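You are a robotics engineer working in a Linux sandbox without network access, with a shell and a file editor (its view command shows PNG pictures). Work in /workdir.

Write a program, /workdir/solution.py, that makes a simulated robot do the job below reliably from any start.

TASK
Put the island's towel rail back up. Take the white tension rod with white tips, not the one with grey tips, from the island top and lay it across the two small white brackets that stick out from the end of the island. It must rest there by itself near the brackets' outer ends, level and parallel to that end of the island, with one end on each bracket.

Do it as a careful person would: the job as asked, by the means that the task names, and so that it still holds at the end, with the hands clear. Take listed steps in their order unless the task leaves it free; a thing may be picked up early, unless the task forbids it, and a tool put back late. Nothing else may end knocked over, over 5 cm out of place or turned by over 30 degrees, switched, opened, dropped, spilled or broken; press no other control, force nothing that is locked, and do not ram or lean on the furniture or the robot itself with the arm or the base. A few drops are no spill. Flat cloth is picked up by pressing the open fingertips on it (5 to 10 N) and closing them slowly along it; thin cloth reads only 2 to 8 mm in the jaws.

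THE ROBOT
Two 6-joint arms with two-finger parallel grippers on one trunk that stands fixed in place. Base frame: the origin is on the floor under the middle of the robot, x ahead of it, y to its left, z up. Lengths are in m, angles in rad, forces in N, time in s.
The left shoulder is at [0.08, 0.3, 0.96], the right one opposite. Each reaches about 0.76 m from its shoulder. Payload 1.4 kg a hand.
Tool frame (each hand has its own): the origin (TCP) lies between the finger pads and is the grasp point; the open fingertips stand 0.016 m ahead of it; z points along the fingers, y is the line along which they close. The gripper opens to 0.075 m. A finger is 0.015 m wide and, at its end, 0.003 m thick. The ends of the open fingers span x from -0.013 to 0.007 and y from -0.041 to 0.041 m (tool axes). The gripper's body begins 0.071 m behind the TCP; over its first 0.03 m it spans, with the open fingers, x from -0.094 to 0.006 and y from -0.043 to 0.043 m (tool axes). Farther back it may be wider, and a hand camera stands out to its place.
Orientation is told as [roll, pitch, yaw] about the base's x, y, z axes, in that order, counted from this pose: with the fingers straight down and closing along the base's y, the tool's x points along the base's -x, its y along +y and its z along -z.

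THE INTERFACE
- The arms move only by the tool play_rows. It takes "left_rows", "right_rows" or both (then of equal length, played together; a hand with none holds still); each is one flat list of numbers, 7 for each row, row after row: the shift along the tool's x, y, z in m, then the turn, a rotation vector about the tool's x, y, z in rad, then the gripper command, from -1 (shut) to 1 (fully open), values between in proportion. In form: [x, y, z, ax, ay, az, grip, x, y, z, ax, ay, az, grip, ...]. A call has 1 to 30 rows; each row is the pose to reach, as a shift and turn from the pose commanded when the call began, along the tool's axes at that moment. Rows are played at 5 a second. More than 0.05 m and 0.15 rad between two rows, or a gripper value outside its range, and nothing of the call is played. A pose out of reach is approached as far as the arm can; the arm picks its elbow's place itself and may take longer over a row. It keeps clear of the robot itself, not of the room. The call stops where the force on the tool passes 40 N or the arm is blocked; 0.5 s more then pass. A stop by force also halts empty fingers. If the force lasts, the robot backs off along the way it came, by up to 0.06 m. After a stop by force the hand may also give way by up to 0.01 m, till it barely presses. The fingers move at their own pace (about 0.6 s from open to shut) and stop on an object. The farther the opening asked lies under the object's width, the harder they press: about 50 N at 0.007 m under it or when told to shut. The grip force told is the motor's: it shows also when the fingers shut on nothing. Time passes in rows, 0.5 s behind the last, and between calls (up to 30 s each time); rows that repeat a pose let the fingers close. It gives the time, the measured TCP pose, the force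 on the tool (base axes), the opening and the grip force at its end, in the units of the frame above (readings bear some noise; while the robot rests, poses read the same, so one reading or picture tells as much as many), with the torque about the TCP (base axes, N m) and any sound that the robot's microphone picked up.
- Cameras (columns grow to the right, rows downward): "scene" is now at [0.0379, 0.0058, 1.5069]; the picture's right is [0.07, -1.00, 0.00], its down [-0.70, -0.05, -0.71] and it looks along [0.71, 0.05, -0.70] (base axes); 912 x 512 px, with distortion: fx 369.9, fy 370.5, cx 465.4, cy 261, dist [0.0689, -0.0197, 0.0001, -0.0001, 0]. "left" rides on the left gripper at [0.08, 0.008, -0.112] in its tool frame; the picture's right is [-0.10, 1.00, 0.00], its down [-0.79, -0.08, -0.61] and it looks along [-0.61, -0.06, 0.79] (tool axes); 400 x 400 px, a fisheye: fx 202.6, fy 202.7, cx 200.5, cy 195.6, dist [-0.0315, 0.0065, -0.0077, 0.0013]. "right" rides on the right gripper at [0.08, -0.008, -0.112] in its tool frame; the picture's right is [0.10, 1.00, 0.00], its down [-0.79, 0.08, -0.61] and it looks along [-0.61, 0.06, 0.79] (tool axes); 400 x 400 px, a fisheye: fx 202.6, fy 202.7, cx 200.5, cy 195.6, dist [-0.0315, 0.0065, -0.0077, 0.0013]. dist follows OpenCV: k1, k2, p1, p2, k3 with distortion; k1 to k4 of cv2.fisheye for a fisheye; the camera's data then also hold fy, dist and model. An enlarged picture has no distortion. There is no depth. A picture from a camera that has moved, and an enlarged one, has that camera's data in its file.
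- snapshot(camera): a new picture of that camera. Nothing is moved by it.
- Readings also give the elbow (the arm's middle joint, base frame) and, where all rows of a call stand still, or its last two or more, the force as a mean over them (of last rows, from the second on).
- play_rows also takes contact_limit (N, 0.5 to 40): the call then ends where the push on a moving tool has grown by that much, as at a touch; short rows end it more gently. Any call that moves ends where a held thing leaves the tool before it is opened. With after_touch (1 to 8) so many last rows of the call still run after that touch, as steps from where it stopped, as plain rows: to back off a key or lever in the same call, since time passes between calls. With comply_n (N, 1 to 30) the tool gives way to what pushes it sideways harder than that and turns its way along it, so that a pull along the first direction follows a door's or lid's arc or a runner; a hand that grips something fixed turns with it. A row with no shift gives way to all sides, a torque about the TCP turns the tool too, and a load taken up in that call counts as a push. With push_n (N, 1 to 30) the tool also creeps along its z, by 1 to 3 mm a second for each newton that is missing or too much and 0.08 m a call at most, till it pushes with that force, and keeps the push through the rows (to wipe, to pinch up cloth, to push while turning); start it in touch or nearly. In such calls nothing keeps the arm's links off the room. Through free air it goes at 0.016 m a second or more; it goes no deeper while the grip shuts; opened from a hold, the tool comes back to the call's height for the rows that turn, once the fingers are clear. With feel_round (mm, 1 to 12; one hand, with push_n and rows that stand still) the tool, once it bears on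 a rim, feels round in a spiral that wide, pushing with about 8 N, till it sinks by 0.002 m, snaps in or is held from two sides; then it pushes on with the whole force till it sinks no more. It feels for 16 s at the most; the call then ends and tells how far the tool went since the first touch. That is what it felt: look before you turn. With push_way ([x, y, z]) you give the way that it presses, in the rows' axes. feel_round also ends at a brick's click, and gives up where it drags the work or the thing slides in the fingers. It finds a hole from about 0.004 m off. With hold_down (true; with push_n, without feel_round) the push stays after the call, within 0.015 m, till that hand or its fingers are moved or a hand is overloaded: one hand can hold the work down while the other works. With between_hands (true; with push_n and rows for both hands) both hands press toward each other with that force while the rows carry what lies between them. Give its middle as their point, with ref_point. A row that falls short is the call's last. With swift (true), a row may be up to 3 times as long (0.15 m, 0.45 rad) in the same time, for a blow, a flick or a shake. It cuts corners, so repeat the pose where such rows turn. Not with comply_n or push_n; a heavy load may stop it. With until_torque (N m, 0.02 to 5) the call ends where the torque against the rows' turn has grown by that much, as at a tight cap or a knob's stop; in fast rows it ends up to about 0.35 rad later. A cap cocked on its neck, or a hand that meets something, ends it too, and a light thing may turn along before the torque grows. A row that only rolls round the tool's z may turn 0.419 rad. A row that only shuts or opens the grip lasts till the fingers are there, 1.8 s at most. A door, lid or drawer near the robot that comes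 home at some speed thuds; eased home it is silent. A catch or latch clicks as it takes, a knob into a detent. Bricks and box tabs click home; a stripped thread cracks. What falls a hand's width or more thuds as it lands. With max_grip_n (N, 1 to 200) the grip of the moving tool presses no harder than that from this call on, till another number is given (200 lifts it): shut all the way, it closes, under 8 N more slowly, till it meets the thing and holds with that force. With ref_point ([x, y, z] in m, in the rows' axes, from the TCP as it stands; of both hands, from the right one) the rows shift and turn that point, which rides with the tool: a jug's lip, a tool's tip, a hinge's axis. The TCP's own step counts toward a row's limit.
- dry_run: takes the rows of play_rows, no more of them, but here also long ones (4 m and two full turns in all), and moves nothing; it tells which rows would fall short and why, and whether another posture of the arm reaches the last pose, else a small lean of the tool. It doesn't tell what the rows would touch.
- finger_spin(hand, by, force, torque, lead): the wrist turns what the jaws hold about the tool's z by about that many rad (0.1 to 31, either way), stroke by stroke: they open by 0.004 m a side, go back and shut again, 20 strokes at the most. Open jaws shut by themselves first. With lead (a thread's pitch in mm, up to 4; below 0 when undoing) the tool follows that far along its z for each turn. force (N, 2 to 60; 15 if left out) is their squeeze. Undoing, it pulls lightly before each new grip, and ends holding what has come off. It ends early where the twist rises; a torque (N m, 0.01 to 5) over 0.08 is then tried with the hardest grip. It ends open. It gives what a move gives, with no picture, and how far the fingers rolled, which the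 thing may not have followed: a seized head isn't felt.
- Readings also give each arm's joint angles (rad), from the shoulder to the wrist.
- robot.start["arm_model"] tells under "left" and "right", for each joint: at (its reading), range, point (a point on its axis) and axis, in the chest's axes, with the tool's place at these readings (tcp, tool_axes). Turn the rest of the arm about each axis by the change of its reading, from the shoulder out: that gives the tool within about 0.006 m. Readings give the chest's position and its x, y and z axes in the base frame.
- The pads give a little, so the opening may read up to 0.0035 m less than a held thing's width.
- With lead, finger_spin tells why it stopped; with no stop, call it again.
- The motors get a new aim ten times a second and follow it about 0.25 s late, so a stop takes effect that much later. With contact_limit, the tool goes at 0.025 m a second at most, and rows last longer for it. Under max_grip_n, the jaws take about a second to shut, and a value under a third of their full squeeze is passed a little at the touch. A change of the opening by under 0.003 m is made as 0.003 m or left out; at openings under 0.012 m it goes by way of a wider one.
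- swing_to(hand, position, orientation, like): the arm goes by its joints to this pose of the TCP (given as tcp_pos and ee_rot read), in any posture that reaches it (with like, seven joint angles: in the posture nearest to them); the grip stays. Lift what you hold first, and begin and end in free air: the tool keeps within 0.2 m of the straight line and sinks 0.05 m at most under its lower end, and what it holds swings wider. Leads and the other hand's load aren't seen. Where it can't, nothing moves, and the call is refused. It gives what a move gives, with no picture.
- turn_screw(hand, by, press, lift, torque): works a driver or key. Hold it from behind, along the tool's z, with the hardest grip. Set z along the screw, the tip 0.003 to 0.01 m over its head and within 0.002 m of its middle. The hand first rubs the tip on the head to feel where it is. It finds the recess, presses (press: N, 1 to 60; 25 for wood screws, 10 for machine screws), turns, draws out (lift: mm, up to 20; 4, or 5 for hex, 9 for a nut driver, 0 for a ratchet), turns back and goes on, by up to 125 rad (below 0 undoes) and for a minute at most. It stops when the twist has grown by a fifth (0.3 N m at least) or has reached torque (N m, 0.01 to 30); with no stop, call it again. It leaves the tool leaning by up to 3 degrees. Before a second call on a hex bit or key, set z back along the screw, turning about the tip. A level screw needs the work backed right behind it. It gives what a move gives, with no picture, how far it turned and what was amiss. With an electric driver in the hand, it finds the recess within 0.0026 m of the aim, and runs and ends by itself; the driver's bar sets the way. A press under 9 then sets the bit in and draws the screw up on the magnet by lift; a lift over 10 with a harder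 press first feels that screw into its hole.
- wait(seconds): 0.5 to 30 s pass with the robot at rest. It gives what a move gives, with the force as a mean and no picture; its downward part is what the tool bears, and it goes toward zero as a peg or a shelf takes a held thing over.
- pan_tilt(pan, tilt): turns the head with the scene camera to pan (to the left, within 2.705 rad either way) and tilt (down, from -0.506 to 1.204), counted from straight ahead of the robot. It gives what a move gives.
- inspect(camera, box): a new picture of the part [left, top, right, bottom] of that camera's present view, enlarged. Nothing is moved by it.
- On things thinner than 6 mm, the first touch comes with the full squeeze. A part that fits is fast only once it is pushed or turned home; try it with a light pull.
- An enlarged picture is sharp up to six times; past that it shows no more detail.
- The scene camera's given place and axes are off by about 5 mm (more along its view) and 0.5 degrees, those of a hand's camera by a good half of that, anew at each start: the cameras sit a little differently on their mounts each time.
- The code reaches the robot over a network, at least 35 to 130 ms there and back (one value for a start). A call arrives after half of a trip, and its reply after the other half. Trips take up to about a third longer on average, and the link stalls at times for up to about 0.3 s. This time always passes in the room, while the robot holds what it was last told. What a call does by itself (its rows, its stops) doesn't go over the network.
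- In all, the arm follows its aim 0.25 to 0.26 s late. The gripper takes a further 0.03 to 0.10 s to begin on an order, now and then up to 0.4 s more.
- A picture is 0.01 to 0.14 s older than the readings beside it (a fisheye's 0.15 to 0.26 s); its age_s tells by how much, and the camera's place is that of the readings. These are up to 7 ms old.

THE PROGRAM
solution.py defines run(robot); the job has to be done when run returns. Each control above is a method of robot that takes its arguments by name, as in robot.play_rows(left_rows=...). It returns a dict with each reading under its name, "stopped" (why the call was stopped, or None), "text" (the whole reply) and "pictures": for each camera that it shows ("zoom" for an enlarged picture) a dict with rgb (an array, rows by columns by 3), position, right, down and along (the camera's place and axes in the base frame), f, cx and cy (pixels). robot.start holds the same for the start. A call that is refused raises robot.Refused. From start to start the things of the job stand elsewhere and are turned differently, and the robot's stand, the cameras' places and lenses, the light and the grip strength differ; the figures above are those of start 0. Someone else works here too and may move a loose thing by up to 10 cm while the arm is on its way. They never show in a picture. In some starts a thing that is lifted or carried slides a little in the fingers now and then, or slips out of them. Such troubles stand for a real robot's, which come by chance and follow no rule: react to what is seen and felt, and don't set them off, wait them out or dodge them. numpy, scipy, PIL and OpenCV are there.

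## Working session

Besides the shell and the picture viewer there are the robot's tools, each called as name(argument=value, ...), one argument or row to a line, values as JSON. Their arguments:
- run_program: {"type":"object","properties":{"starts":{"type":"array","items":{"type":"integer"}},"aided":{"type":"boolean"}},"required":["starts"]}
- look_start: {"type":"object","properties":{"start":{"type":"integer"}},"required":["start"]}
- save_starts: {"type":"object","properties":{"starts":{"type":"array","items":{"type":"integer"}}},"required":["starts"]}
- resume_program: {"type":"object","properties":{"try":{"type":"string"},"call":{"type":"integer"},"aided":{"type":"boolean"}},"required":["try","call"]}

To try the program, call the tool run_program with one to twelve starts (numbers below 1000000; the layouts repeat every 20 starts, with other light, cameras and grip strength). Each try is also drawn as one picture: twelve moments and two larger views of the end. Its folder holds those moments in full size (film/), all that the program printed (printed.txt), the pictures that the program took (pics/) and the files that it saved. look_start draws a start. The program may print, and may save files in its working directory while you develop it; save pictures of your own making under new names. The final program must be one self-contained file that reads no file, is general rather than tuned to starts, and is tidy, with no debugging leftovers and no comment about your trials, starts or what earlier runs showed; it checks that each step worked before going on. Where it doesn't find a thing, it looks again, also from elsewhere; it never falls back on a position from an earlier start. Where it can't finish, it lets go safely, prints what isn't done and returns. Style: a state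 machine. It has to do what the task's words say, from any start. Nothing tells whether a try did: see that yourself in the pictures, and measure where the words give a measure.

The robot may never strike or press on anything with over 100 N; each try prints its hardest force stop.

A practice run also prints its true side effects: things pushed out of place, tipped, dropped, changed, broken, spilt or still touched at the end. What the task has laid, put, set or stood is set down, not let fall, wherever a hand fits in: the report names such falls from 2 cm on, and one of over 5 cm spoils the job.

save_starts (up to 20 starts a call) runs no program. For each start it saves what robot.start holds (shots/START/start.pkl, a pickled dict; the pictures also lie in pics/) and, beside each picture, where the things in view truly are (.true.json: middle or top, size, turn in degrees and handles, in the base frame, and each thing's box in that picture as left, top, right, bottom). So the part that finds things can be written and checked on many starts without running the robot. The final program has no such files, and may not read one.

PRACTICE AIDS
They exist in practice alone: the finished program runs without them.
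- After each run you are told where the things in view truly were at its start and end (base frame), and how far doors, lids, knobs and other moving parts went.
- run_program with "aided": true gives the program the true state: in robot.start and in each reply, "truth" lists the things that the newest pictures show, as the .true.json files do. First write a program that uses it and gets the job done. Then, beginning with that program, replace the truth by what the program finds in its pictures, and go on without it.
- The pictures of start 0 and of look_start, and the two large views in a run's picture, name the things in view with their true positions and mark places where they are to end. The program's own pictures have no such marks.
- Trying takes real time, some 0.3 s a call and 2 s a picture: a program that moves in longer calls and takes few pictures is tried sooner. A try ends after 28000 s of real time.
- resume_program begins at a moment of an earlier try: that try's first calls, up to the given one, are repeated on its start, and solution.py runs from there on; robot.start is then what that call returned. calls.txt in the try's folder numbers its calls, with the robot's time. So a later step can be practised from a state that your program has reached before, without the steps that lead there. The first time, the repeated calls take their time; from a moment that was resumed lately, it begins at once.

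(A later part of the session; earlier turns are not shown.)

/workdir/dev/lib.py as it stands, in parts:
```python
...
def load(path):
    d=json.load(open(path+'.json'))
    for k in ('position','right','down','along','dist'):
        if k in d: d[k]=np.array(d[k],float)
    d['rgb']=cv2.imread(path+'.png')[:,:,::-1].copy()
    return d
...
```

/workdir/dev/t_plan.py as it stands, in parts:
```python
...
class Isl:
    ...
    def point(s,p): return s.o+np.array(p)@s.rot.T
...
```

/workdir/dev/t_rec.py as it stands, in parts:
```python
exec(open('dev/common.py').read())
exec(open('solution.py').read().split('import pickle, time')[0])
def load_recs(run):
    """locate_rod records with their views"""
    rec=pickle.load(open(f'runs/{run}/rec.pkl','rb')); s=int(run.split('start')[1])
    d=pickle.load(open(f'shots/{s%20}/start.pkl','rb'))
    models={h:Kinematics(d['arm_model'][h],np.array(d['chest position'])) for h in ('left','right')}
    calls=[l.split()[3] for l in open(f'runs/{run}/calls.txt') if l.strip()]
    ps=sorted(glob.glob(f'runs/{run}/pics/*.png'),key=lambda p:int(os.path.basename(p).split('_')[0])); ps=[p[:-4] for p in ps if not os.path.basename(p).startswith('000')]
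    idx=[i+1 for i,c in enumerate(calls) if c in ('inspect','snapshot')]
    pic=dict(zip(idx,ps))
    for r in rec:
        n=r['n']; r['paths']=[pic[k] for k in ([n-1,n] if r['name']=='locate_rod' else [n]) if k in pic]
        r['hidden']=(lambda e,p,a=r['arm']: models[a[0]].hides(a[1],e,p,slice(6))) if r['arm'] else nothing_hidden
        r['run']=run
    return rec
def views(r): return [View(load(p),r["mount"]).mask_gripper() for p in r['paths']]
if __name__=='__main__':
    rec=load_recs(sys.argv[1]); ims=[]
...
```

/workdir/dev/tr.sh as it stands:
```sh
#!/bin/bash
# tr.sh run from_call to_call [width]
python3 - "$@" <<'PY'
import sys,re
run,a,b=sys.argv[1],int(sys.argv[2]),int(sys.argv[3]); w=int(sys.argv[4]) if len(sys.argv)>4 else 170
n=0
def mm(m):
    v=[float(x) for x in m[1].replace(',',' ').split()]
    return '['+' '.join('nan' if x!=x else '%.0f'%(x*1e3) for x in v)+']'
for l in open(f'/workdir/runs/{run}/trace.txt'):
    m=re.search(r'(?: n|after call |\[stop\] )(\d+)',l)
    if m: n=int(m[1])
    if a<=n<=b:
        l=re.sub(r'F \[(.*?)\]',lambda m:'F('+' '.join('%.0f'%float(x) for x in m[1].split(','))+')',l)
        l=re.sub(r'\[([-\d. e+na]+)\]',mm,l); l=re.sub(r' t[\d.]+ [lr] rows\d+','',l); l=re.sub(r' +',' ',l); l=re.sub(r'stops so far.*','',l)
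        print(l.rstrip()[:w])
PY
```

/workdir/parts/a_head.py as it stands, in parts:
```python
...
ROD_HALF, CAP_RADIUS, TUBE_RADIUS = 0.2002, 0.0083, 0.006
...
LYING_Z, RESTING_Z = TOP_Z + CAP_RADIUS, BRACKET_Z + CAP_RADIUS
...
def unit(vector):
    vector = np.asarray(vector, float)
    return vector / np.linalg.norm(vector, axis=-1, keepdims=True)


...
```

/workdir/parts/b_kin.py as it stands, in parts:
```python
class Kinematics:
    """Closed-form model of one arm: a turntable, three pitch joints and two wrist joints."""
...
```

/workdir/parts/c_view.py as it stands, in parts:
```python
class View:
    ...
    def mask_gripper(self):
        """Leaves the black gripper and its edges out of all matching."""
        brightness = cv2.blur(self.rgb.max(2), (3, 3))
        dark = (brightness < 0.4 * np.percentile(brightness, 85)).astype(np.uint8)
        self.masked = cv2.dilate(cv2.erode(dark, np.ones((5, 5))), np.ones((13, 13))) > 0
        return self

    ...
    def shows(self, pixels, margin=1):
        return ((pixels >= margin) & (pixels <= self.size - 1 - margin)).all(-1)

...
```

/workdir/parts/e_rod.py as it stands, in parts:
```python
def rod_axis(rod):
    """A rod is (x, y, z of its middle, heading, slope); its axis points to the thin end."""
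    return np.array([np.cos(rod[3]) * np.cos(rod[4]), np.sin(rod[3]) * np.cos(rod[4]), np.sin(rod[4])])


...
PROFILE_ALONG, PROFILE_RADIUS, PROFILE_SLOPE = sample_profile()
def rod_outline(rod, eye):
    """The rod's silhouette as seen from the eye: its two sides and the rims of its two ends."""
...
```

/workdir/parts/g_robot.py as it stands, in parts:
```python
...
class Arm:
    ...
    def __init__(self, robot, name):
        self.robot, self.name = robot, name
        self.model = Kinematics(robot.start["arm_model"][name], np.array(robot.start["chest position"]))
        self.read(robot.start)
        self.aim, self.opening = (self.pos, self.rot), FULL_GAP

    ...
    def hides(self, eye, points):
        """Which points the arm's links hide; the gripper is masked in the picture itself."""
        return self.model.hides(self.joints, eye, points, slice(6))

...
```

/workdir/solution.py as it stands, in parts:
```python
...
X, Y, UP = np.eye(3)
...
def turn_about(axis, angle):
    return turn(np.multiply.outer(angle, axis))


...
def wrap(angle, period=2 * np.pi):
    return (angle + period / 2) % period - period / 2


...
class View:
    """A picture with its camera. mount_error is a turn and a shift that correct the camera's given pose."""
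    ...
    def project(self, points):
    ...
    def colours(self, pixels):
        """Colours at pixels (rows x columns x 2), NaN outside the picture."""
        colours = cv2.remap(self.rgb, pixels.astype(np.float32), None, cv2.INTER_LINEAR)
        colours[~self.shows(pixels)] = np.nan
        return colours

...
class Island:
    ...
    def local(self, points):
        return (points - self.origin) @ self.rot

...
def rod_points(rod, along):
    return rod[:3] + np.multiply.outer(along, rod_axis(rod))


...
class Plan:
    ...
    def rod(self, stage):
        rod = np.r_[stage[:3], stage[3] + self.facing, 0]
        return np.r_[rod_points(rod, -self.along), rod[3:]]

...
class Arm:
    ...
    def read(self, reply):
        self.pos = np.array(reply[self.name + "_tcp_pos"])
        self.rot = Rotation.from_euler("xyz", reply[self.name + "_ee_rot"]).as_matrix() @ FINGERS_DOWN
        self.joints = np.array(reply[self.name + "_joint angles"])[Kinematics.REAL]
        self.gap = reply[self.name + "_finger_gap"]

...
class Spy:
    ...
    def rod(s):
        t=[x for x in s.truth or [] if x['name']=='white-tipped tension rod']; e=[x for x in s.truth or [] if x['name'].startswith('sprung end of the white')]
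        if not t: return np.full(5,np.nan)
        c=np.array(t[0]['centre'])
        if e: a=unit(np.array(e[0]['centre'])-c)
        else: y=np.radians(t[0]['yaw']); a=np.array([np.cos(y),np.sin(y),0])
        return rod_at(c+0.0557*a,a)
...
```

```bash
cd /workdir && bash dev/tr.sh 012_start27 17 45 170; echo; bash dev/tr.sh 012_start28 17 40 170
```

```text
 rod_on_line n17 q 0.75 fit-guess [-1 -47 -0 -24 0] fit-true [0 1 -1 11 0] ends [99 -140 70 259]
 tips 1.0280627
APPROACH after call 17
 n18 pos [507 -51 1003] F(-1 1 -1) gap 0.045 rod [540 1 930 1640 0] | along -0.0491 near [-16 14 79] ax [970 181 164]
 n19 pos [527 -43 991] F(-9 -3 -3) gap 0.045 rod [540 1 930 1640 0] | along -0.0422 near [-11 -0 62] ax [985 15 173]
 handfit q 0.75 [19 7 -7 -6 34]
 n21 pos [552 -35 967] F(-7 -3 -3) gap 0.045 rod [540 1 930 1640 0] | along -0.0362 near [-6 -19 32] ax [984 6 178]
 n22 pos [551 -36 966] F(0 1 2) gap 0.045 rod [540 1 930 1640 0] | along -0.0375 near [-6 -18 32] ax [984 4 178]
 handfit q 0.72 [21 9 -11 8 56]
 n24 pos [552 -37 965] F(-8 -2 -2) gap 0.045 rod [540 1 930 1640 0] | along -0.0386 near [-5 -18 31] ax [984 12 175]
 locate_rod n26 q 0.59 fit-guess [-0 -0 0 1 0] fit-true [0 0 -1 12 0] ends [99 -141 69 258]
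 plan right brackets=True along -0.04 lean -10 rolls 15 0 blind 0.22
GRASP after call 26
 n27 push pos [555 -37 961] F(1 0 4) gap 0.045 rod [540 1 930 1640 0] | along -0.0389 near [-4 -20 26] ax [984 11 177]
 n28 push pos [555 -38 960] F(4 2 6) gap 0.045 rod [540 1 930 1640 0] | along -0.0390 near [-5 -19 26] ax [983 10 182]
 n29 pos [554 -38 958] F(-8 -3 -0) gap 0.0192 rod [540 1 930 1640 0] | along -0.0393 near [-4 -18 24] ax [983 10 185]
 n30 push pos [553 -38 958] F(-7 -4 0) gap 0.0192 rod [540 1 930 1640 0] | along -0.0391 near [-4 -17 24] ax [981 11 193]
 n31 push pos [553 -38 958] F(2 1 5) gap 0.0192 rod [540 1 930 1640 0] | along -0.0395 near [-4 -17 24] ax [981 10 195]
 n32 pos [553 -38 957] F(-6 -3 1) gap 0.011 rod [542 0 930 1667 0] | along -0.0391 near [-5 -14 24] ax [982 -9 188]
 locate_rod n34 q 0.45 fit-guess [3 -0 0 30 -0] fit-true [2 0 -1 15 0] ends [108 -140 66 258]
CARRY after call 34
 n35 pos [570 -33 982] F(-2 -1 -2) gap 0.011 rod [556 4 950 1656 0] | along -0.0374 near [-5 -20 27] ax [980 -4 197]
 n36 pos [568 -34 980] F(-1 -1 -3) gap 0.011 rod [554 2 947 1656 0] | along -0.0371 near [-6 -20 28] ax [981 -4 194]
 n37 pos [560 -38 961] F(11 5 2) gap 0.011 rod [546 -2 930 1662 0] | along -0.0381 near [-5 -18 27] ax [985 -7 174]
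FAIL a move was cut short (something is in the way)
RECOVER after call 37
LAY_ON_TOP after call 37
 n38 push pos [558 -39 960] F(6 3 3) gap 0.011 rod [546 -2 930 1662 0] | along -0.0388 near [-5 -16 26] ax [985 -8 174]
 n39 push pos [558 -39 959] F(6 3 4) gap 0.011 rod [546 -2 930 1662 0] | along -0.0386 near [-5 -15 25] ax [985 -7 174]
RELEASE after call 39
 n40 pos [558 -39 960] F(-7 -2 -3) gap 0.011 rod [546 -2 931 1656 0] | along -0.0384 near [-5 -16 25] ax [984 -3 175]
 n41 pos [563 -38 963] F(-4 -1 -1) gap 0.0448 rod [549 -2 930 1662 0] | along -0.0375 near [-6 -20 28] ax [983 -15 182]
 n42 pos [554 -40 997] F(-5 -2 -2) gap 0.0448 rod [549 -2 930 1662 0] | along -0.0383 near [-12 -21 63] ax [982 -11 186]
CLEAR_VIEW after call 42
 n43 pos [554 -40 998] F(-4 -2 -1) gap 0.0448 rod [549 -2 930 1662 0] | along -0.0383 near [-12 -21 63] ax [982 -11 186]
 n44 pos [92 -570 1055] F(0 -1 2) gap 0.0448 rod [549 -2 930 1658 0] | along -0.5266 near [23 502 136] ax [958 33 -285]
 n45 pos [52 -571 1053] F(1 -4 3) gap 0.0448 rod [549 -2 930 1658 0] | along -0.5239 near [98 538 113] ax [952 -115 -282]
CHECK_BRACKETS after call 45

 rod_on_line n17 q 0.74 fit-guess [34 -42 0 -3139 0] fit-true [4 12 0 20 0] ends [152 260 158 -141]
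 tips 1.02298
APPROACH after call 17
 n18 pos [453 492 993] F(-5 -2 -3) gap 0.045 rod [468 467 929 -778 5] | along -0.0283 near [16 -11 61] ax [-968 -23 251]
 handfit q 0.80 [-5 -10 -0 -23 -12]
 n20 pos [451 485 958] F(9 5 2) gap 0.045 rod [468 467 929 -778 5] | along -0.0249 near [7 -2 28] ax [-968 6 250]
 n21 pos [450 483 964] F(9 5 2) gap 0.045 rod [468 467 929 -778 5] | along -0.0232 near [9 -0 34] ax [-967 16 253]
 handfit q 0.79 [-5 -9 1 -24 -12]
 locate_rod n24 q 0.45 fit-guess [-70 71 -0 -4 0] fit-true [-66 82 0 9 -5] ends [154 359 159 -42]
FAIL the rod is no longer where it was
 plan left brackets=True along -0.02 lean 15 rolls 2 0 blind 0.11
CLEAR_VIEW after call 24
 n25 pos [448 481 995] F(-5 -2 -3) gap 0.045 rod [468 467 929 -778 5] | along -0.0231 near [17 0 64] ax [-966 18 256]
 n26 pos [53 568 1068] F(1 -2 -2) gap 0.045 rod [467 467 929 -785 0] | along -0.3649 near [-106 -160 177] ax [696 -687 -207]
CHECK_BRACKETS after call 26
 locate_rod n29 q 0.07 fit-guess [11 16 -0 193 -0] fit-true [-104 -178 -46 -2943 -0] ends [-17 -194 -94 199]
 locate_rod n29 q 0.07 fit-guess [13 17 -0 195 -0] fit-true [-102 -177 -46 200 -0] ends [-92 199 -15 -194]
 locate_rod n29 q 0.07 fit-guess [-13 -9 -0 193 0] fit-true [-104 -178 -46 -2943 0] ends [-17 -194 -94 199]
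 locate_rod n29 q 0.32 fit-guess [49 59 -0 -4 0] fit-true [-42 -110 -46 2 0] ends [38 207 36 -193]
FIND_ROD after call 29
 rod_on_line n31 q 0.74 fit-guess [33 -42 0 -3139 0] fit-true [4 12 0 20 0] ends [152 260 158 -141]
 tips 1.0251088
APPROACH after call 31
 n32 pos [452 490 991] F(-7 -4 -3) gap 0.045 rod [468 467 929 -778 5] | along -0.0271 near [16 -8 60] ax [-968 -24 249]
 handfit q 0.80 [-5 -10 -1 -23 -13]
 n34 pos [450 486 961] F(6 4 3) gap 0.045 rod [468 467 929 -778 5] | along -0.0255 near [8 -2 30] ax [-968 15 250]
 n35 pos [450 484 963] F(6 3 1) gap 0.045 rod [468 467 929 -778 5] | along -0.0241 near [9 -1 33] ax [-968 14 253]
 handfit q 0.79 [-5 -9 0 -23 -16]
 locate_rod n38 q 0.47 fit-guess [-74 75 -0 -3 -0] fit-true [-70 86 0 10 -5] ends [154 365 159 -35]
FAIL the rod is no longer where it was
 plan left brackets=True along -0.02 lean 15 rolls 2 0 blind 0.11
CLEAR_VIEW after call 38
 n39 pos [450 484 997] F(-5 -2 -2) gap 0.045 rod [468 467 929 -778 5] | along -0.0241 near [18 -3 65] ax [-966 14 260]
 n40 pos [53 568 1070] F(0 -0 -2) gap 0.045 rod [467 467 929 -785 0] | along -0.3647 near [-106 -160 178] ax [694 -689 -209]
CHECK_BRACKETS after call 40
```

```bash
cd /workdir && sed -i 's/max(\[x for x in rec if x\[.n.\]==n\]/max([x for x in rec if x["n"]==n and "q" in x]/; s/n=r\[.n.\]; r\[.paths.\]/r.setdefault("mount",np.zeros(6)); n=r["n"]; r["paths"]/' dev/t_rec.py && python3 dev/t_rec.py 012_start28 24 && cp view/m.png view/m1.png && python3 dev/t_rec.py 012_start25 71 94 && python3 -c "
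import cv2,numpy as np
cv2.imwrite('view/m.png',np.vstack([cv2.imread('view/m1.png'),cv2.imread('view/m.png')]))"
```

```text
24 0.450910902525321 [-0.0656  0.082   0.0001  6.2925 -0.0053]
71 0.21428033648554584 [ 0.0024  0.0117 -0.0017  0.0613  0.    ]
94 0.42156447945998454 [ 0.0161 -0.0032 -0.0018 -0.0615  0.0015]
```

View /workdir/view/m.png

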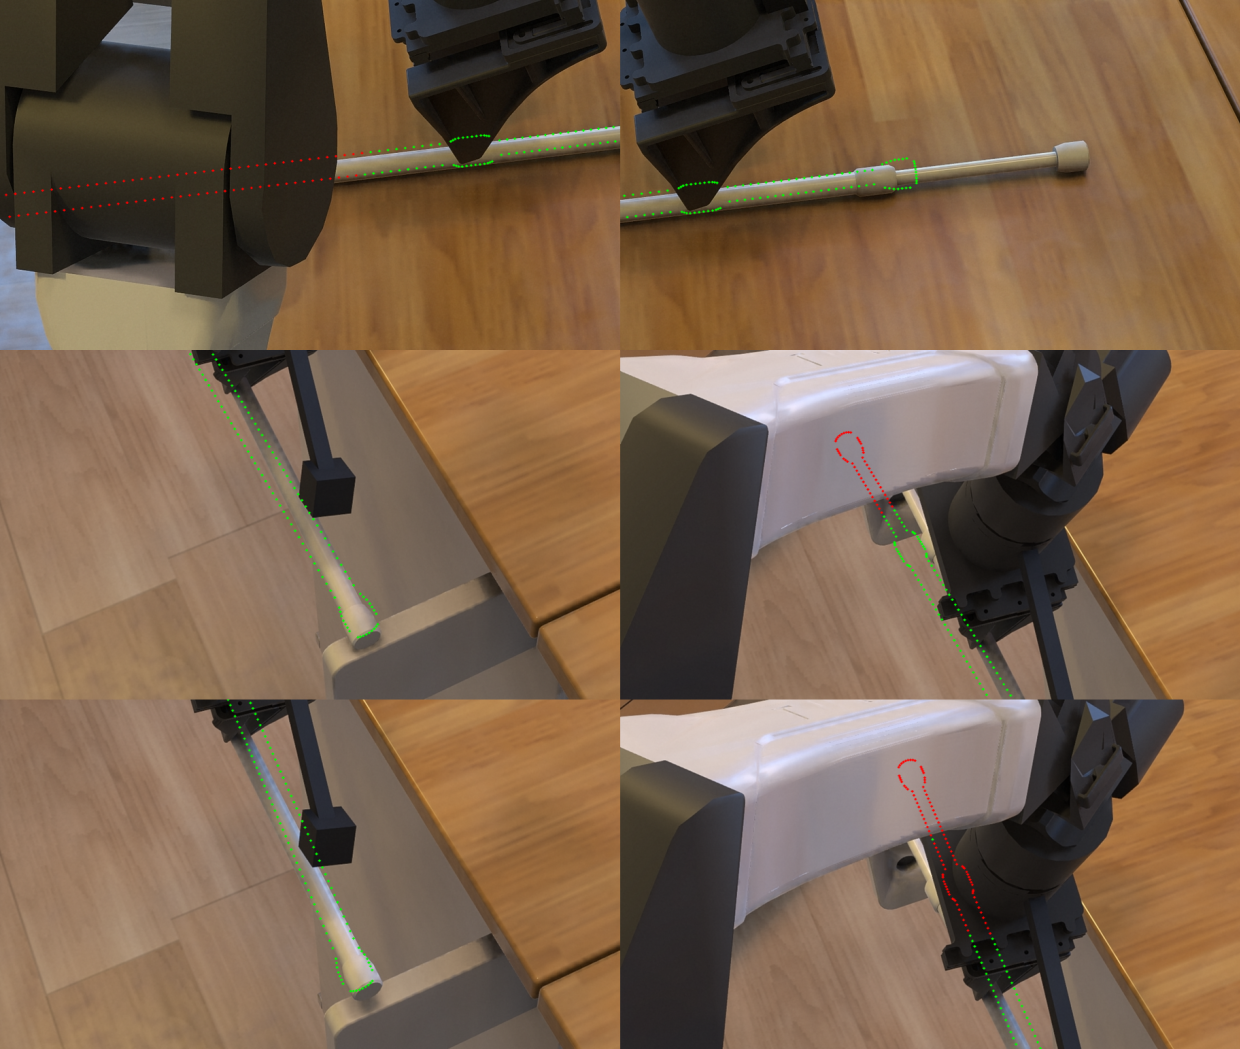

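```bash
cd /workdir && cp solution.py dev/sol_v1.py && cat > dev/mkdata.py <<'EOF'
exec(open('dev/t_rec.py').read().split("if __name__")[0].replace("open('solution.py')","open('dev/sol_v1.py')"))
out=[]
for d in sorted(glob.glob('runs/01[1-9]_start*')):
    run=d[5:]; rec=load_recs(run); seen=set()
    for r in sorted([r for r in rec if r['name']=='locate_rod'],key=lambda r:(r['n'],-r['q'])):
        t=r['true']
        if r['n'] in seen or not np.isfinite(t).all() or len(r['paths'])<2: continue
        if np.linalg.norm(t[:3]-r['guess'][:3])>0.06 or abs(t[2]-r['guess'][2])>0.02 or abs(wrap(t[3]-r['guess'][3]))>0.2: continue
        seen.add(r['n'])
        out.append(dict(run=run,n=r['n'],paths=r['paths'],mount=r['mount'],true=t,guess=r['guess'],fit=r['fit'],q=r['q'],arm=r['arm'],island=r['island']))
# per-run offset of the head's view, for the top and for the brackets
for run in set(o['run'] for o in out):
    rec=load_recs(run)
    for top in (True,False):
        os_=[o for o in out if o['run']==run and (o['true'][2]>0.927 and Island(*o['island']).local(o['true'][:3])[0]>0)==top]
        src=[r for r in rec if r['name']=='rod_on_line' and r['q']>0.6] if top else [o for o in os_ if o['q']>0.45]
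        if not src: src=[r for r in rec if r['name']=='rod_on_line' and r['q']>0.6]
        dd=np.array([r['fit']-r['true'] for r in src]); dd[:,3]=wrap(dd[:,3]); dd=np.median(dd,0); dd[4]=0; dd[2]=-0.0007
        for o in os_: o['ref']=o['true']+dd; o['top']=top
print(len(out),sum(o['top'] for o in out)); pickle.dump(out,open('dev/head.pkl','wb'))
EOF
python3 dev/mkdata.py
cat > dev/t_strip.py <<'EOF'
exec(open('dev/common.py').read())
exec(open('dev/sol_v1.py').read().split('import pickle, time')[0])
D=pickle.load(open('dev/head.pkl','rb'))
CELL=0.0005
def strip(views,rod,half,wide):
    s=np.arange(-half,half,CELL); t=np.arange(-wide,wide,CELL)
    grid=rod_points(rod,s)[None]+t[:,None,None]*turn_about(UP,rod[3])[:,1]
    cols=[v.colours(v.project(grid)) for v in views]
    return np.where(np.isnan(cols[0]),cols[1],cols[0])
if __name__=='__main__':
    sel=sorted([o for o in D if not o['top']],key=lambda o:o['q']); seen={}; ims=[]
    for o in sel:
        if seen.get(o['run'],0)>=2: continue
        seen[o['run']]=seen.get(o['run'],0)+1
        im=np.nan_to_num(strip([View(load(p),o['mount']) for p in o['paths']],o['ref'],0.225,0.02))[:,:,::-1].astype(np.uint8).copy()
        cv2.putText(im,f"{o['run']} {o['n']} q{o['q']:.2f}",(350,12),0,0.4,(0,0,255)); im[38:42,48:51]=im[38:42,849:852]=(0,0,255); ims.append(im)
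    cv2.imwrite('view/m.png',np.hstack([np.vstack(ims[:13]),np.vstack(ims[13:26])]))
EOF
python3 dev/t_strip.py
```

```text
284 79
```

View /workdir/view/m.png

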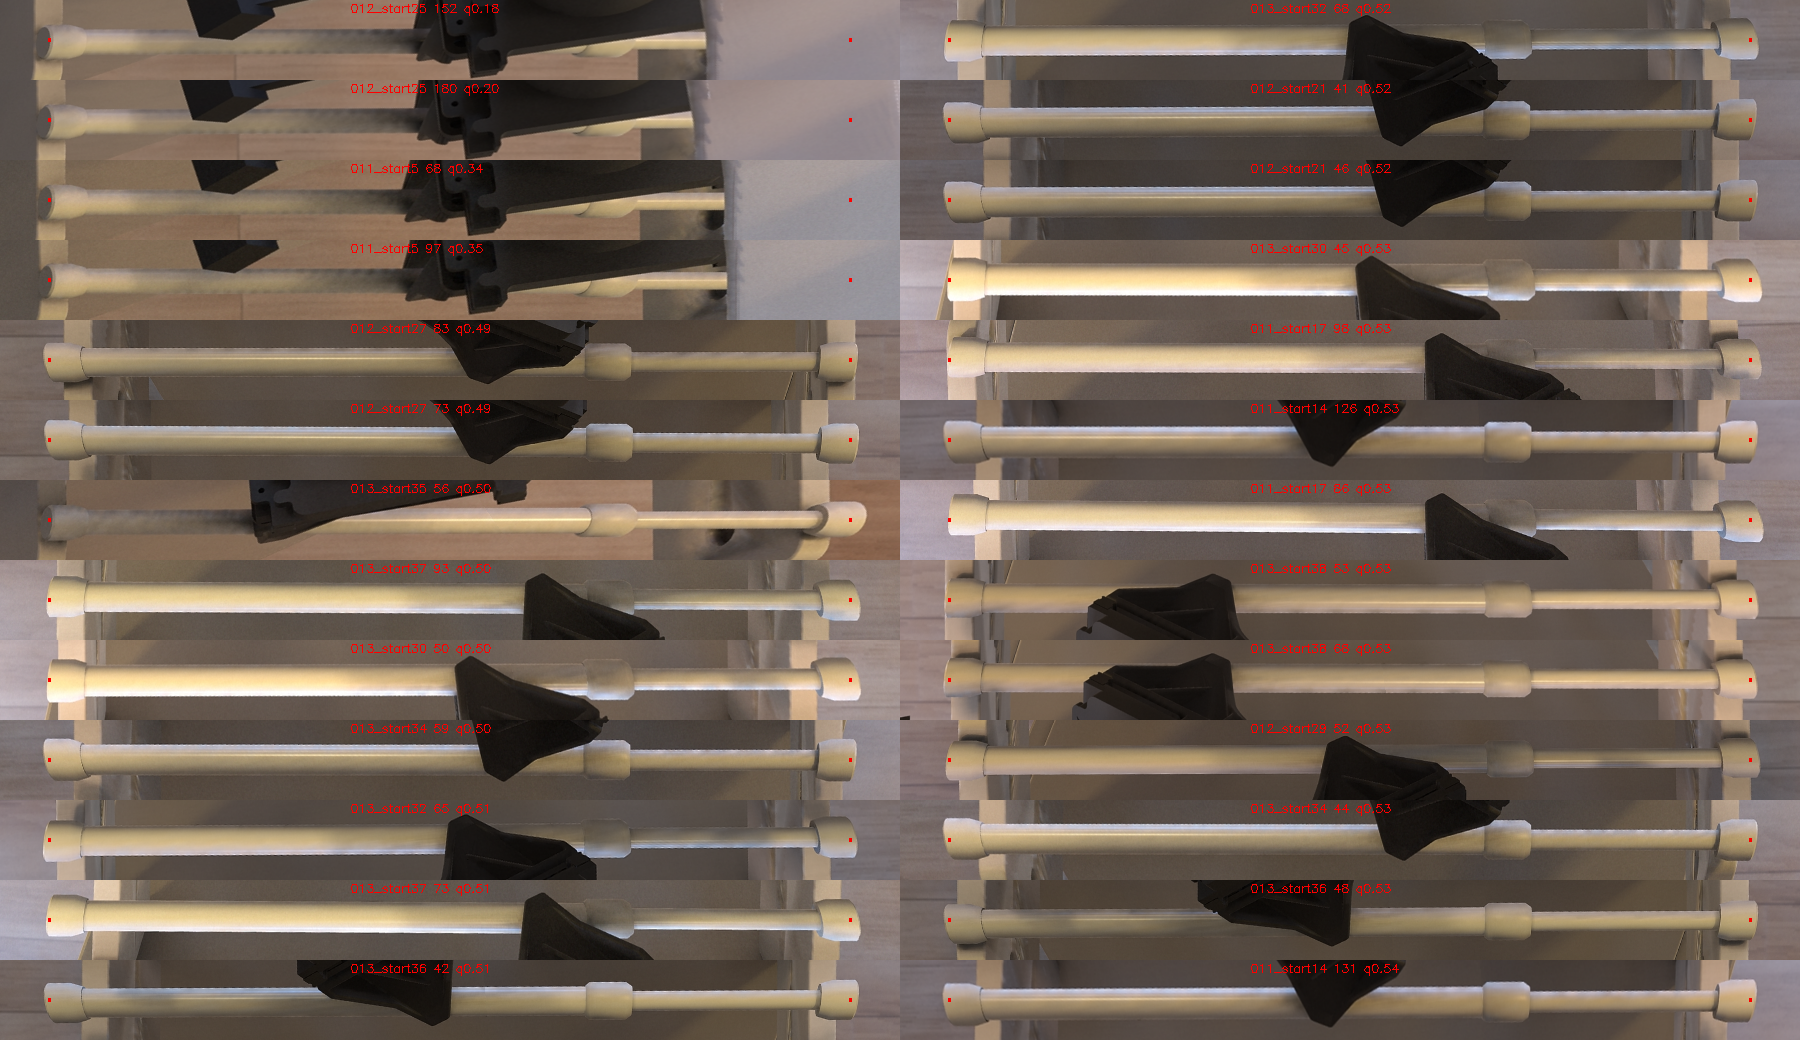

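```bash
cd /workdir && nproc && cat > dev/t_loc.py <<'EOF'
exec(open('dev/common.py').read())
exec(open('dev/sol_v1.py').read().split('import pickle, time')[0])
from multiprocessing import Pool
cv2.setNumThreads(1)
D=pickle.load(open('dev/head.pkl','rb'))
d0=pickle.load(open('shots/0/start.pkl','rb'))
models={h:Kinematics(d0['arm_model'][h],np.array(d0['chest position'])) for h in ('left','right')}
P=dict(floor=20,local=1.5,side=(0.4,0.7,0),face=(1,0,0),rim=(0.4,0.7,0),tau=0.3,sa=1.0,sc=1.0,blur=1.0,cell1=0.001,cell2=0.0004,both=True,prior=0)
def field(image,valid,P):
    image=cv2.GaussianBlur(image,(0,0),sigmaX=P['sa'],sigmaY=P['sc'])
    gx, gy = (cv2.Sobel(image, cv2.CV_32F, *order, scale=1 / 8) for order in ((1, 0), (0, 1)))
    xx, yy, xy = (gx * gx).sum(2), (gy * gy).sum(2), (gx * gy).sum(2)
    scale = (xx + yy + P['floor'] + P['local'] * cv2.GaussianBlur(xx + yy, (0, 0), 2.0))[..., None]
    slopes = np.dstack([g @ np.float32(mix) for mix in ([0.58, 0.58, 0.58], [0.71, 0, -0.71]) for g in (gx, gy)])
    f=np.dstack([np.dstack([yy - xx, -2 * xy]) / scale, 0.6 * slopes / np.sqrt(scale)])*valid[...,None]
    return cv2.GaussianBlur(f,(0,0),P['blur'])*np.float32(np.hypot(1.6,P['blur']))
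def outline(rod,eye,P):
    pts,tan,kinds=rod_outline(rod,eye); n=2*len(PROFILE_ALONG); seen=kinds.any(1)
    kinds=np.outer(seen,P['side']); kinds[n:]=P['rim']
    if P['both']:
        axis=rod_axis(rod); ea=(eye-rod[:3])@axis; toward=unit(eye-rod[:3]-ea*axis); across=np.cross(axis,toward); an=np.linspace(-0.9,0.9,9)[:,None]
        for k,end in enumerate((-1,1)):
            if end*ea-ROD_HALF>0.15*np.linalg.norm(eye-rod[:3]):
                pts=np.vstack([pts,rod_points(rod,end*ROD_HALF)+0.0079*(np.sin(an)*across+np.cos(an)*toward)]); tan=np.vstack([tan,end*(np.sin(an)*toward-np.cos(an)*across)])
                kinds[n+9*k:n+9*k+9]=P['face']; kinds=np.vstack([kinds,np.tile(P['face'],(9,1))])
    keep=kinds.any(1); return pts[keep],tan[keep],kinds[keep]
def match(views,rod,reach,cell,hidden,P):
    eye=views[0].position; frame=turn_about(UP,rod[3])@turn_about(Y,-rod[4])
    def flat(p):
        e=(eye-rod[:3])@frame; q=(p-rod[:3])@frame; return (e+(q-e)*(e[2]/(e[2]-q[:,2]))[:,None])[:,:2]/cell
    pts,tan,kinds=outline(rod,eye,P); at=flat(pts); tx,ty=unit(flat(pts+1e-4*tan)-at).T; tx,ty=-tx,-ty
    wanted=(np.stack([tx*tx-ty*ty,2*tx*ty,ty,-tx,ty,-tx],1)*np.repeat(kinds,2,1)).astype(np.float32)
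    na,nc,nh=(int(np.ceil(r/cell)) for r in (reach[0],reach[1],reach[2]*ROD_HALF))
    hs,ht=np.ceil(abs(at).max(0)).astype(int)+[na+6,nc+int(nh*1.2)+8]
    grid=rod[:3]+cell*(np.arange(-hs,hs+1)[None,:,None]*frame[:,0]+np.arange(-ht,ht+1)[:,None,None]*frame[:,1])
    image=np.full(grid.shape,np.nan,np.float32); masked=np.zeros(grid.shape[:2],bool)
    for v in views:
        px=v.project(grid); c=cv2.remap(cv2.GaussianBlur(v.rgb,(0,0),0.7) if cell>0.0007 else v.rgb,px.astype(np.float32),None,cv2.INTER_LINEAR); c[~v.shows(px)]=np.nan
        new=np.isnan(image[...,0]); image[new]=c[new]; masked|=cv2.remap(v.masked.astype(np.uint8),px.astype(np.float32),None,cv2.INTER_NEAREST)>0
    coarse=grid[::4,::4]; hid=cv2.resize(hidden(eye,coarse.reshape(-1,3)).reshape(coarse.shape[:2]).astype(np.uint8),grid.shape[1::-1],interpolation=cv2.INTER_NEAREST)>0
    valid=~(masked|hid|(cv2.dilate(np.isnan(image[...,0]).astype(np.uint8),np.ones((7,9)))>0))
    f=field(np.nan_to_num(image),valid.astype(np.float32),P)
    ij=np.round(at).astype(int)+[hs,ht]; ext=nc+int(nh*1.2)+1
    W=np.array([f[j-ext:j+ext+1,i-na:i+na+1]@w-P['tau']*valid[j-ext:j+ext+1,i-na:i+na+1] for (i,j),w in zip(ij,wanted)])
    heads=np.arange(-nh,nh+1)*cell/ROD_HALF
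    S=np.array([W[np.arange(len(at))[:,None],ext+np.round(h*at[:,:1]).astype(int)+np.arange(-nc,nc+1)].sum(0) for h in heads])
    S-=P['prior']*abs(np.arange(-na,na+1))*cell
    h,c,a=np.unravel_index(S.argmax(),S.shape)
    count=valid[ij[:,1]+c-nc+np.round(heads[h]*at[:,0]).astype(int),ij[:,0]+a-na].sum()
    out=rod+np.r_[cell*frame@[a-na,c-nc,0],heads[h],0]
    prof=S.max((0,1)); far=abs(np.arange(len(prof))-a)*cell>0.005
    return out,S.max()/max(count,30)+P['tau'],S.max()-(prof[far].max() if far.any() else 0),count
def locate(views,guess,reach,hidden,P):
    r,q1,margin,_=match(views,guess,reach,P['cell1'],hidden,P)
    r,q,_,count=match(views,r,(0.003,0.002,0.01),P['cell2'],hidden,P)
    return r,q,margin,count
def one(args):
    k,P,reach=args; o=D[k]; rng=np.random.default_rng(k)
    views=[View(load(p),o['mount']).mask_gripper() for p in o['paths']]
    hidden=(lambda e,p,a=o['arm']: models[a[0]].hides(a[1],e,p,slice(6))) if o['arm'] else nothing_hidden
    ref=o['ref']; fr=turn_about(UP,ref[3]); g=ref.copy(); g[:3]=rod_points(ref,rng.uniform(-.02,.02))+fr[:,1]*rng.uniform(-.012,.012); g[3]+=rng.uniform(-.05,.05)
    t=time.time(); r,q,m,c=locate(views,g,reach,hidden,P); e=(r-ref)[:3]@fr
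    return [e[0]*1e3,e[1]*1e3,(r-ref)[3]*200,q,m,c,time.time()-t]
def ev(name,ks,reach=(0.11,0.025,0.1),show=False,**kw):
    with Pool(8) as pool: R=np.array(pool.map(one,[(k,{**P,**kw},reach) for k in ks]))
    bad=(abs(R[:,0])>3.5)|(abs(R[:,1])+abs(R[:,2])>5)
    print(f"{name:40s} bad {bad.sum():3d}/{len(ks)} med|e| {np.median(abs(R[:,:3]),0).round(1)} q min/5%/med {np.percentile(R[:,3],[0,5,50]).round(2)} margin {np.percentile(R[:,4],[0,5,25,50]).round(1)} t {R[:,6].mean():.2f}",flush=True)
    if show:
        for k,r in zip(np.array(ks)[bad],R[bad]): print('    ',D[k]['run'],D[k]['n'],D[k]['top'],r.round(2))
    return R
hard=[k for k,o in enumerate(D) if int(o['run'].split('start')[1])%10==5 and not o['top']]
if __name__=='__main__':
    ev('all',list(range(len(D))),show=True)
EOF
time python3 dev/t_loc.py
```

```text
2
all                                      bad  24/284 med|e| [1.  0.4 0.5] q min/5%/med [0.38 0.46 0.61] margin [ 0.1  6.3 11.6 15.4] t 0.71
     011_start14 22 True [ 4.56 -0.1   0.87  0.71 14.14 88.    0.71]
     011_start14 31 True [ 4.76 -0.19  1.75  0.61 13.39 62.    0.7 ]
     011_start14 76 True [ 3.67 -0.32  1.41  0.49 13.42 66.    0.97]
     011_start14 85 True [ 4.36 -0.53  1.47  0.57 11.84 66.    0.7 ]
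     011_start15 35 True [-96.74   0.75   0.64   0.54   0.11  54.     0.64]
     011_start15 80 True [-96.02  -0.22   0.34   0.54   0.22  54.     0.77]
     011_start5 27 True [ -4.79  -0.26  -0.07   0.8   11.02 108.     0.6 ]
     011_start5 37 True [-5.54 -0.4  -1.31  0.8  11.19 82.    0.75]
     012_start25 56 False [-3.01 -3.69 -4.62  0.4   3.21 92.    0.72]
     012_start25 94 False [-3.56 -6.75 -8.07  0.49  7.71 89.    0.74]
     012_start25 104 False [ -3.03  -2.39  -2.79   0.44   6.64 111.     0.71]
     012_start25 140 False [109.    -2.46  11.2    0.44   0.54  33.     0.76]
     012_start25 152 False [-3.74 -2.13 -2.93  0.42  1.98 98.    0.72]
     012_start25 164 False [-2.68 -4.92 -5.97  0.42  5.49 89.    0.7 ]
     012_start25 174 False [-2.56 -7.18 -8.2   0.48  7.77 89.    0.74]
     012_start25 180 False [70.19 -4.58 12.37  0.38  0.06 26.    0.73]
     012_start25 195 False [ -3.65  -0.12  -0.56   0.51   8.46 109.     0.72]
     012_start25 214 False [ -4.14   0.43  -0.32   0.57  13.09 118.     0.69]
     012_start25 217 False [ -3.55   0.89  -1.5    0.54  14.29 113.     0.7 ]
     013_start35 27 True [-3.82  0.29  0.77  0.74 10.14 71.    0.67]
     013_start35 34 True [-4.21  0.62 -1.23  0.63  6.67 66.    0.62]
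     013_start37 64 True [  3.5   -0.33   0.12   0.66  15.81 129.     0.69]
     013_start39 26 True [  3.58   0.8    0.76   0.74  15.46 137.     0.75]
     013_start39 34 True [  3.56   0.25   1.61   0.73  14.17 152.     0.39]
real	0m35.106s
user	1m4.550s
sys	0m4.687s
```

```bash
cd /workdir && sed -i "s/slice(6))) if o\['arm'\]/slice(P.get('parts',6)))) if o['arm']/; s/Pool(8)/Pool(2)/; s/bad=(abs(R\[:,0\])>3.5)/bad=(abs(R[:,0])>6)/" dev/t_loc.py && cat > dev/t_loc2.py <<'EOF'
exec(open('dev/t_loc.py').read().split("if __name__")[0])
H=[k for k,o in enumerate(D) if int(o['run'].split('start')[1])%10==5]
H=[k for k in H if D[k]['q']<0.53]; print(len(H))
exec(sys.argv[1])
EOF
python3 dev/t_loc2.py "
ev('base',H)
ev('parts4',H,parts=4)
ev('parts5',H,parts=5)
ev('floor5',H,floor=5)
ev('floor2',H,floor=2)
ev('floor5 sa3',H,floor=5,sa=3)
ev('floor2 sa3',H,floor=2,sa=3)
ev('any',H,side=(0.8,0.3,0))
ev('cool',H,side=(0.4,0.55,-0.35))
ev('cool2',H,side=(0.6,0.35,-0.5))
ev('tau.2',H,tau=0.2)
ev('local0.7',H,local=0.7)
ev('local3',H,local=3)
ev('prior',H,prior=40)
"
```

```text
45
base                                     bad  10/45 med|e| [3.  0.5 0.7] q min/5%/med [0.38 0.4  0.51] margin [0.1 0.3 5.5 7.4] t 0.19
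parts4                                   bad   8/45 med|e| [3.  0.4 0.7] q min/5%/med [0.36 0.4  0.5 ] margin [0.1 0.3 5.8 7.4] t 0.18
parts5                                   bad   8/45 med|e| [3.  0.5 0.7] q min/5%/med [0.36 0.4  0.51] margin [0.1 0.3 6.1 7.4] t 0.19
floor5                                   bad  10/45 med|e| [3.  0.5 0.7] q min/5%/med [0.35 0.4  0.54] margin [0.1 0.6 5.3 7.6] t 0.19
floor2                                   bad  12/45 med|e| [3.  0.7 0.8] q min/5%/med [0.3  0.4  0.54] margin [0.1 1.  5.4 7.6] t 0.18
floor5 sa3                               bad   8/45 med|e| [2.8 0.5 0.8] q min/5%/med [0.32 0.4  0.54] margin [0.  0.3 1.9 3.4] t 0.18
floor2 sa3                               bad  10/45 med|e| [2.8 0.6 0.9] q min/5%/med [0.36 0.41 0.55] margin [0.1 0.2 2.5 3.6] t 0.19
any                                      bad   2/45 med|e| [2.9 0.4 0.5] q min/5%/med [0.48 0.5  0.61] margin [0.  3.1 6.2 8.4] t 0.19
cool                                     bad   3/45 med|e| [3.  0.5 0.5] q min/5%/med [0.32 0.35 0.49] margin [0.1 2.2 6.2 7.8] t 0.18
cool2                                    bad   2/45 med|e| [3.  0.4 0.5] q min/5%/med [0.43 0.46 0.56] margin [0.1 3.2 6.2 8.4] t 0.16
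tau.2                                    bad   3/45 med|e| [3.  0.4 0.7] q min/5%/med [0.35 0.38 0.49] margin [2.  3.3 5.9 7.8] t 0.16
local0.7                                 bad   1/45 med|e| [3.  0.4 0.7] q min/5%/med [0.43 0.48 0.63] margin [ 3.1  3.8  8.3 10.2] t 0.16
local3                                   bad  18/45 med|e| [3.2 0.7 1. ] q min/5%/med [0.25 0.27 0.38] margin [0.  0.1 0.7 4.4] t 0.16
prior                                    bad   8/45 med|e| [3.  0.5 0.7] q min/5%/med [0.33 0.39 0.5 ] margin [1.1 2.1 6.2 7.5] t 0.16
```

```bash
cd /workdir && python3 dev/t_loc2.py "
B=dict(parts=5,local=0.7)
ev('B',H,**B,show=True)
ev('B any',H,**B,side=(0.8,0.3,0))
ev('B cool2',H,**B,side=(0.6,0.35,-0.5))
ev('B cool3',H,**B,side=(0.6,0.4,-0.3))
ev('B cool3 tau.4',H,**B,side=(0.6,0.4,-0.3),tau=.4)
ev('B cool3 floor10',H,**B,side=(0.6,0.4,-0.3),floor=10)
ev('B cool3 floor40',H,**B,side=(0.6,0.4,-0.3),floor=40)
ev('B cool3 blur.7',H,**B,side=(0.6,0.4,-0.3),blur=.7)
ev('B cool3 rim',H,**B,side=(0.6,0.4,-0.3),rim=(0.6,0.4,-0.3))
ev('B cool3 noboth',H,**B,side=(0.6,0.4,-0.3),both=False)
ev('0.3 cool3',H,parts=5,local=0.3,side=(0.6,0.4,-0.3))
ev('0.3 cool3 tau.4',H,parts=5,local=0.3,side=(0.6,0.4,-0.3),tau=.4)
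"
```

```text
45
B                                        bad   1/45 med|e| [3.  0.4 0.7] q min/5%/med [0.44 0.48 0.63] margin [ 3.6  4.2  8.3 10.4] t 0.19
     012_start25 140 False [ -3.01  -1.77  -3.58   0.44   4.03 107.     0.19]
B any                                    bad   0/45 med|e| [2.9 0.4 0.5] q min/5%/med [0.61 0.64 0.8 ] margin [ 4.   5.9  8.5 11.6] t 0.18
B cool2                                  bad   0/45 med|e| [3.  0.5 0.3] q min/5%/med [0.56 0.58 0.73] margin [ 3.2  6.3  8.7 11.7] t 0.16
B cool3                                  bad   0/45 med|e| [3.  0.4 0.4] q min/5%/med [0.53 0.57 0.72] margin [ 3.4  5.7  8.7 11.6] t 0.17
B cool3 tau.4                            bad   2/45 med|e| [3.  0.4 0.5] q min/5%/med [0.53 0.57 0.72] margin [ 0.2  4.4  8.5 11.1] t 0.17
B cool3 floor10                          bad   0/45 med|e| [3.  0.4 0.4] q min/5%/med [0.57 0.6  0.76] margin [ 3.6  6.1  9.  12.2] t 0.19
B cool3 floor40                          bad   0/45 med|e| [3.  0.4 0.4] q min/5%/med [0.48 0.51 0.67] margin [ 3.   5.1  8.3 10.5] t 0.20
B cool3 blur.7                           bad   0/45 med|e| [3.  0.5 0.4] q min/5%/med [0.52 0.55 0.7 ] margin [ 3.5  5.2  8.7 11.7] t 0.18
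B cool3 rim                              bad   0/45 med|e| [3.  0.4 0.4] q min/5%/med [0.53 0.57 0.72] margin [ 3.5  5.7  8.7 11.6] t 0.19
B cool3 noboth                           bad   2/45 med|e| [4.  0.3 0.5] q min/5%/med [0.5  0.52 0.66] margin [0.1 0.6 3.1 5.2] t 0.18
0.3 cool3                                bad   0/45 med|e| [3.  0.4 0.4] q min/5%/med [0.63 0.68 0.86] margin [ 6.7  8.1 11.2 14.3] t 0.19
0.3 cool3 tau.4                          bad   0/45 med|e| [3.  0.4 0.4] q min/5%/med [0.63 0.68 0.86] margin [ 2.8  6.4 10.7 13.9] t 0.19
```

```bash
cd /workdir && cat > dev/t_neg.py <<'EOF'
exec(open('dev/t_loc.py').read().split("if __name__")[0])
src=open('dev/t_rec.py').read().split("if __name__")[0]; exec(src[src.index('def load_recs'):])
N=[]
for d in sorted(glob.glob('runs/01[1-3]_start*')):
    rec=load_recs(d[5:]); r=[r for r in rec if r['name']=='locate_rod'][0]; N.append(r)
def neg(a):
    r,P=a; vs=[View(load(p),r['mount']) for p in r['paths']]; isl=Island(*r['island']); out=[]
    for way in (1,-1):
        f,q,m,c=locate(vs,np.r_[isl.point([-0.055,0,RESTING_Z]),isl.heading+way*np.pi/2,0],(0.03,0.04,0.12),nothing_hidden,P)
        out.append((q,isl.local(f[:3])[0]))
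    return max(out)
def off(a):
    k,P=a; o=D[k]; views=[View(load(p),o['mount']).mask_gripper() for p in o['paths']]
    hidden=(lambda e,p,a=o['arm']: models[a[0]].hides(a[1],e,p,slice(5))) if o['arm'] else nothing_hidden
    g=o['ref'].copy(); g[:3]+=turn_about(UP,g[3])[:,1]*0.06*(-1)**k
    return locate(views,g,(0.05,0.02,0.1),hidden,P)[1]
T=[k for k,o in enumerate(D) if o['top']][::2]
for kw in eval(sys.argv[1]):
    p={**P,'parts':5,**kw}
    with Pool(2) as pool: R=np.array(pool.map(neg,[(r,p) for r in N])); O=np.array(pool.map(off,[(k,p) for k in T]))
    print(kw,'empty',np.sort(R[:,0])[-6:].round(2),R[np.argsort(R[:,0])[-6:],1].round(3),'off',np.sort(O)[-6:].round(2))
    ev('pos',list(range(0,len(D),2)),**p)
EOF
python3 dev/t_neg.py "[dict(local=0.7,side=(0.6,0.4,-0.3)),dict(local=0.3,side=(0.6,0.4,-0.3)),dict(local=0.5,side=(0.5,0.5,-0.3)),dict(local=0.5,side=(0.4,0.6,-0.3),floor=30)]"
```

```text
{'local': 0.7, 'side': (0.6, 0.4, -0.3)} empty [0.12 0.12 0.13 0.19 0.19 0.23] [-0.093 -0.024 -0.084 -0.096 -0.095 -0.095] off [0.15 0.2  0.23 0.28 0.3  0.36]
pos                                      bad   0/142 med|e| [1.  0.4 0.5] q min/5%/med [0.53 0.62 0.78] margin [ 3.4 11.  16.2 20.6] t 0.16
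{'local': 0.3, 'side': (0.6, 0.4, -0.3)} empty [0.13 0.14 0.16 0.21 0.22 0.26] [-0.083 -0.024 -0.093 -0.096 -0.095 -0.095] off [0.21 0.22 0.27 0.28 0.31 0.34]
pos                                      bad   0/142 med|e| [1.  0.4 0.5] q min/5%/med [0.63 0.75 0.94] margin [ 8.  13.5 19.6 25.2] t 0.18
{'local': 0.5, 'side': (0.5, 0.5, -0.3)} empty [0.12 0.13 0.13 0.2  0.2  0.24] [-0.093 -0.024 -0.084 -0.096 -0.095 -0.095] off [0.19 0.21 0.26 0.27 0.28 0.31]
pos                                      bad   0/142 med|e| [1.  0.4 0.5] q min/5%/med [0.51 0.63 0.82] margin [ 5.3 11.9 16.9 21.9] t 0.16
{'local': 0.5, 'side': (0.4, 0.6, -0.3), 'floor': 30} empty [0.13 0.14 0.15 0.18 0.18 0.21] [-0.088 -0.082 -0.082 -0.096 -0.095 -0.095] off [0.18 0.18 0.24 0.25 0.3  0.36]
pos                                      bad   0/142 med|e| [1.  0.4 0.5] q min/5%/med [0.42 0.59 0.77] margin [ 4.9 11.2 16.4 21. ] t 0.16
```

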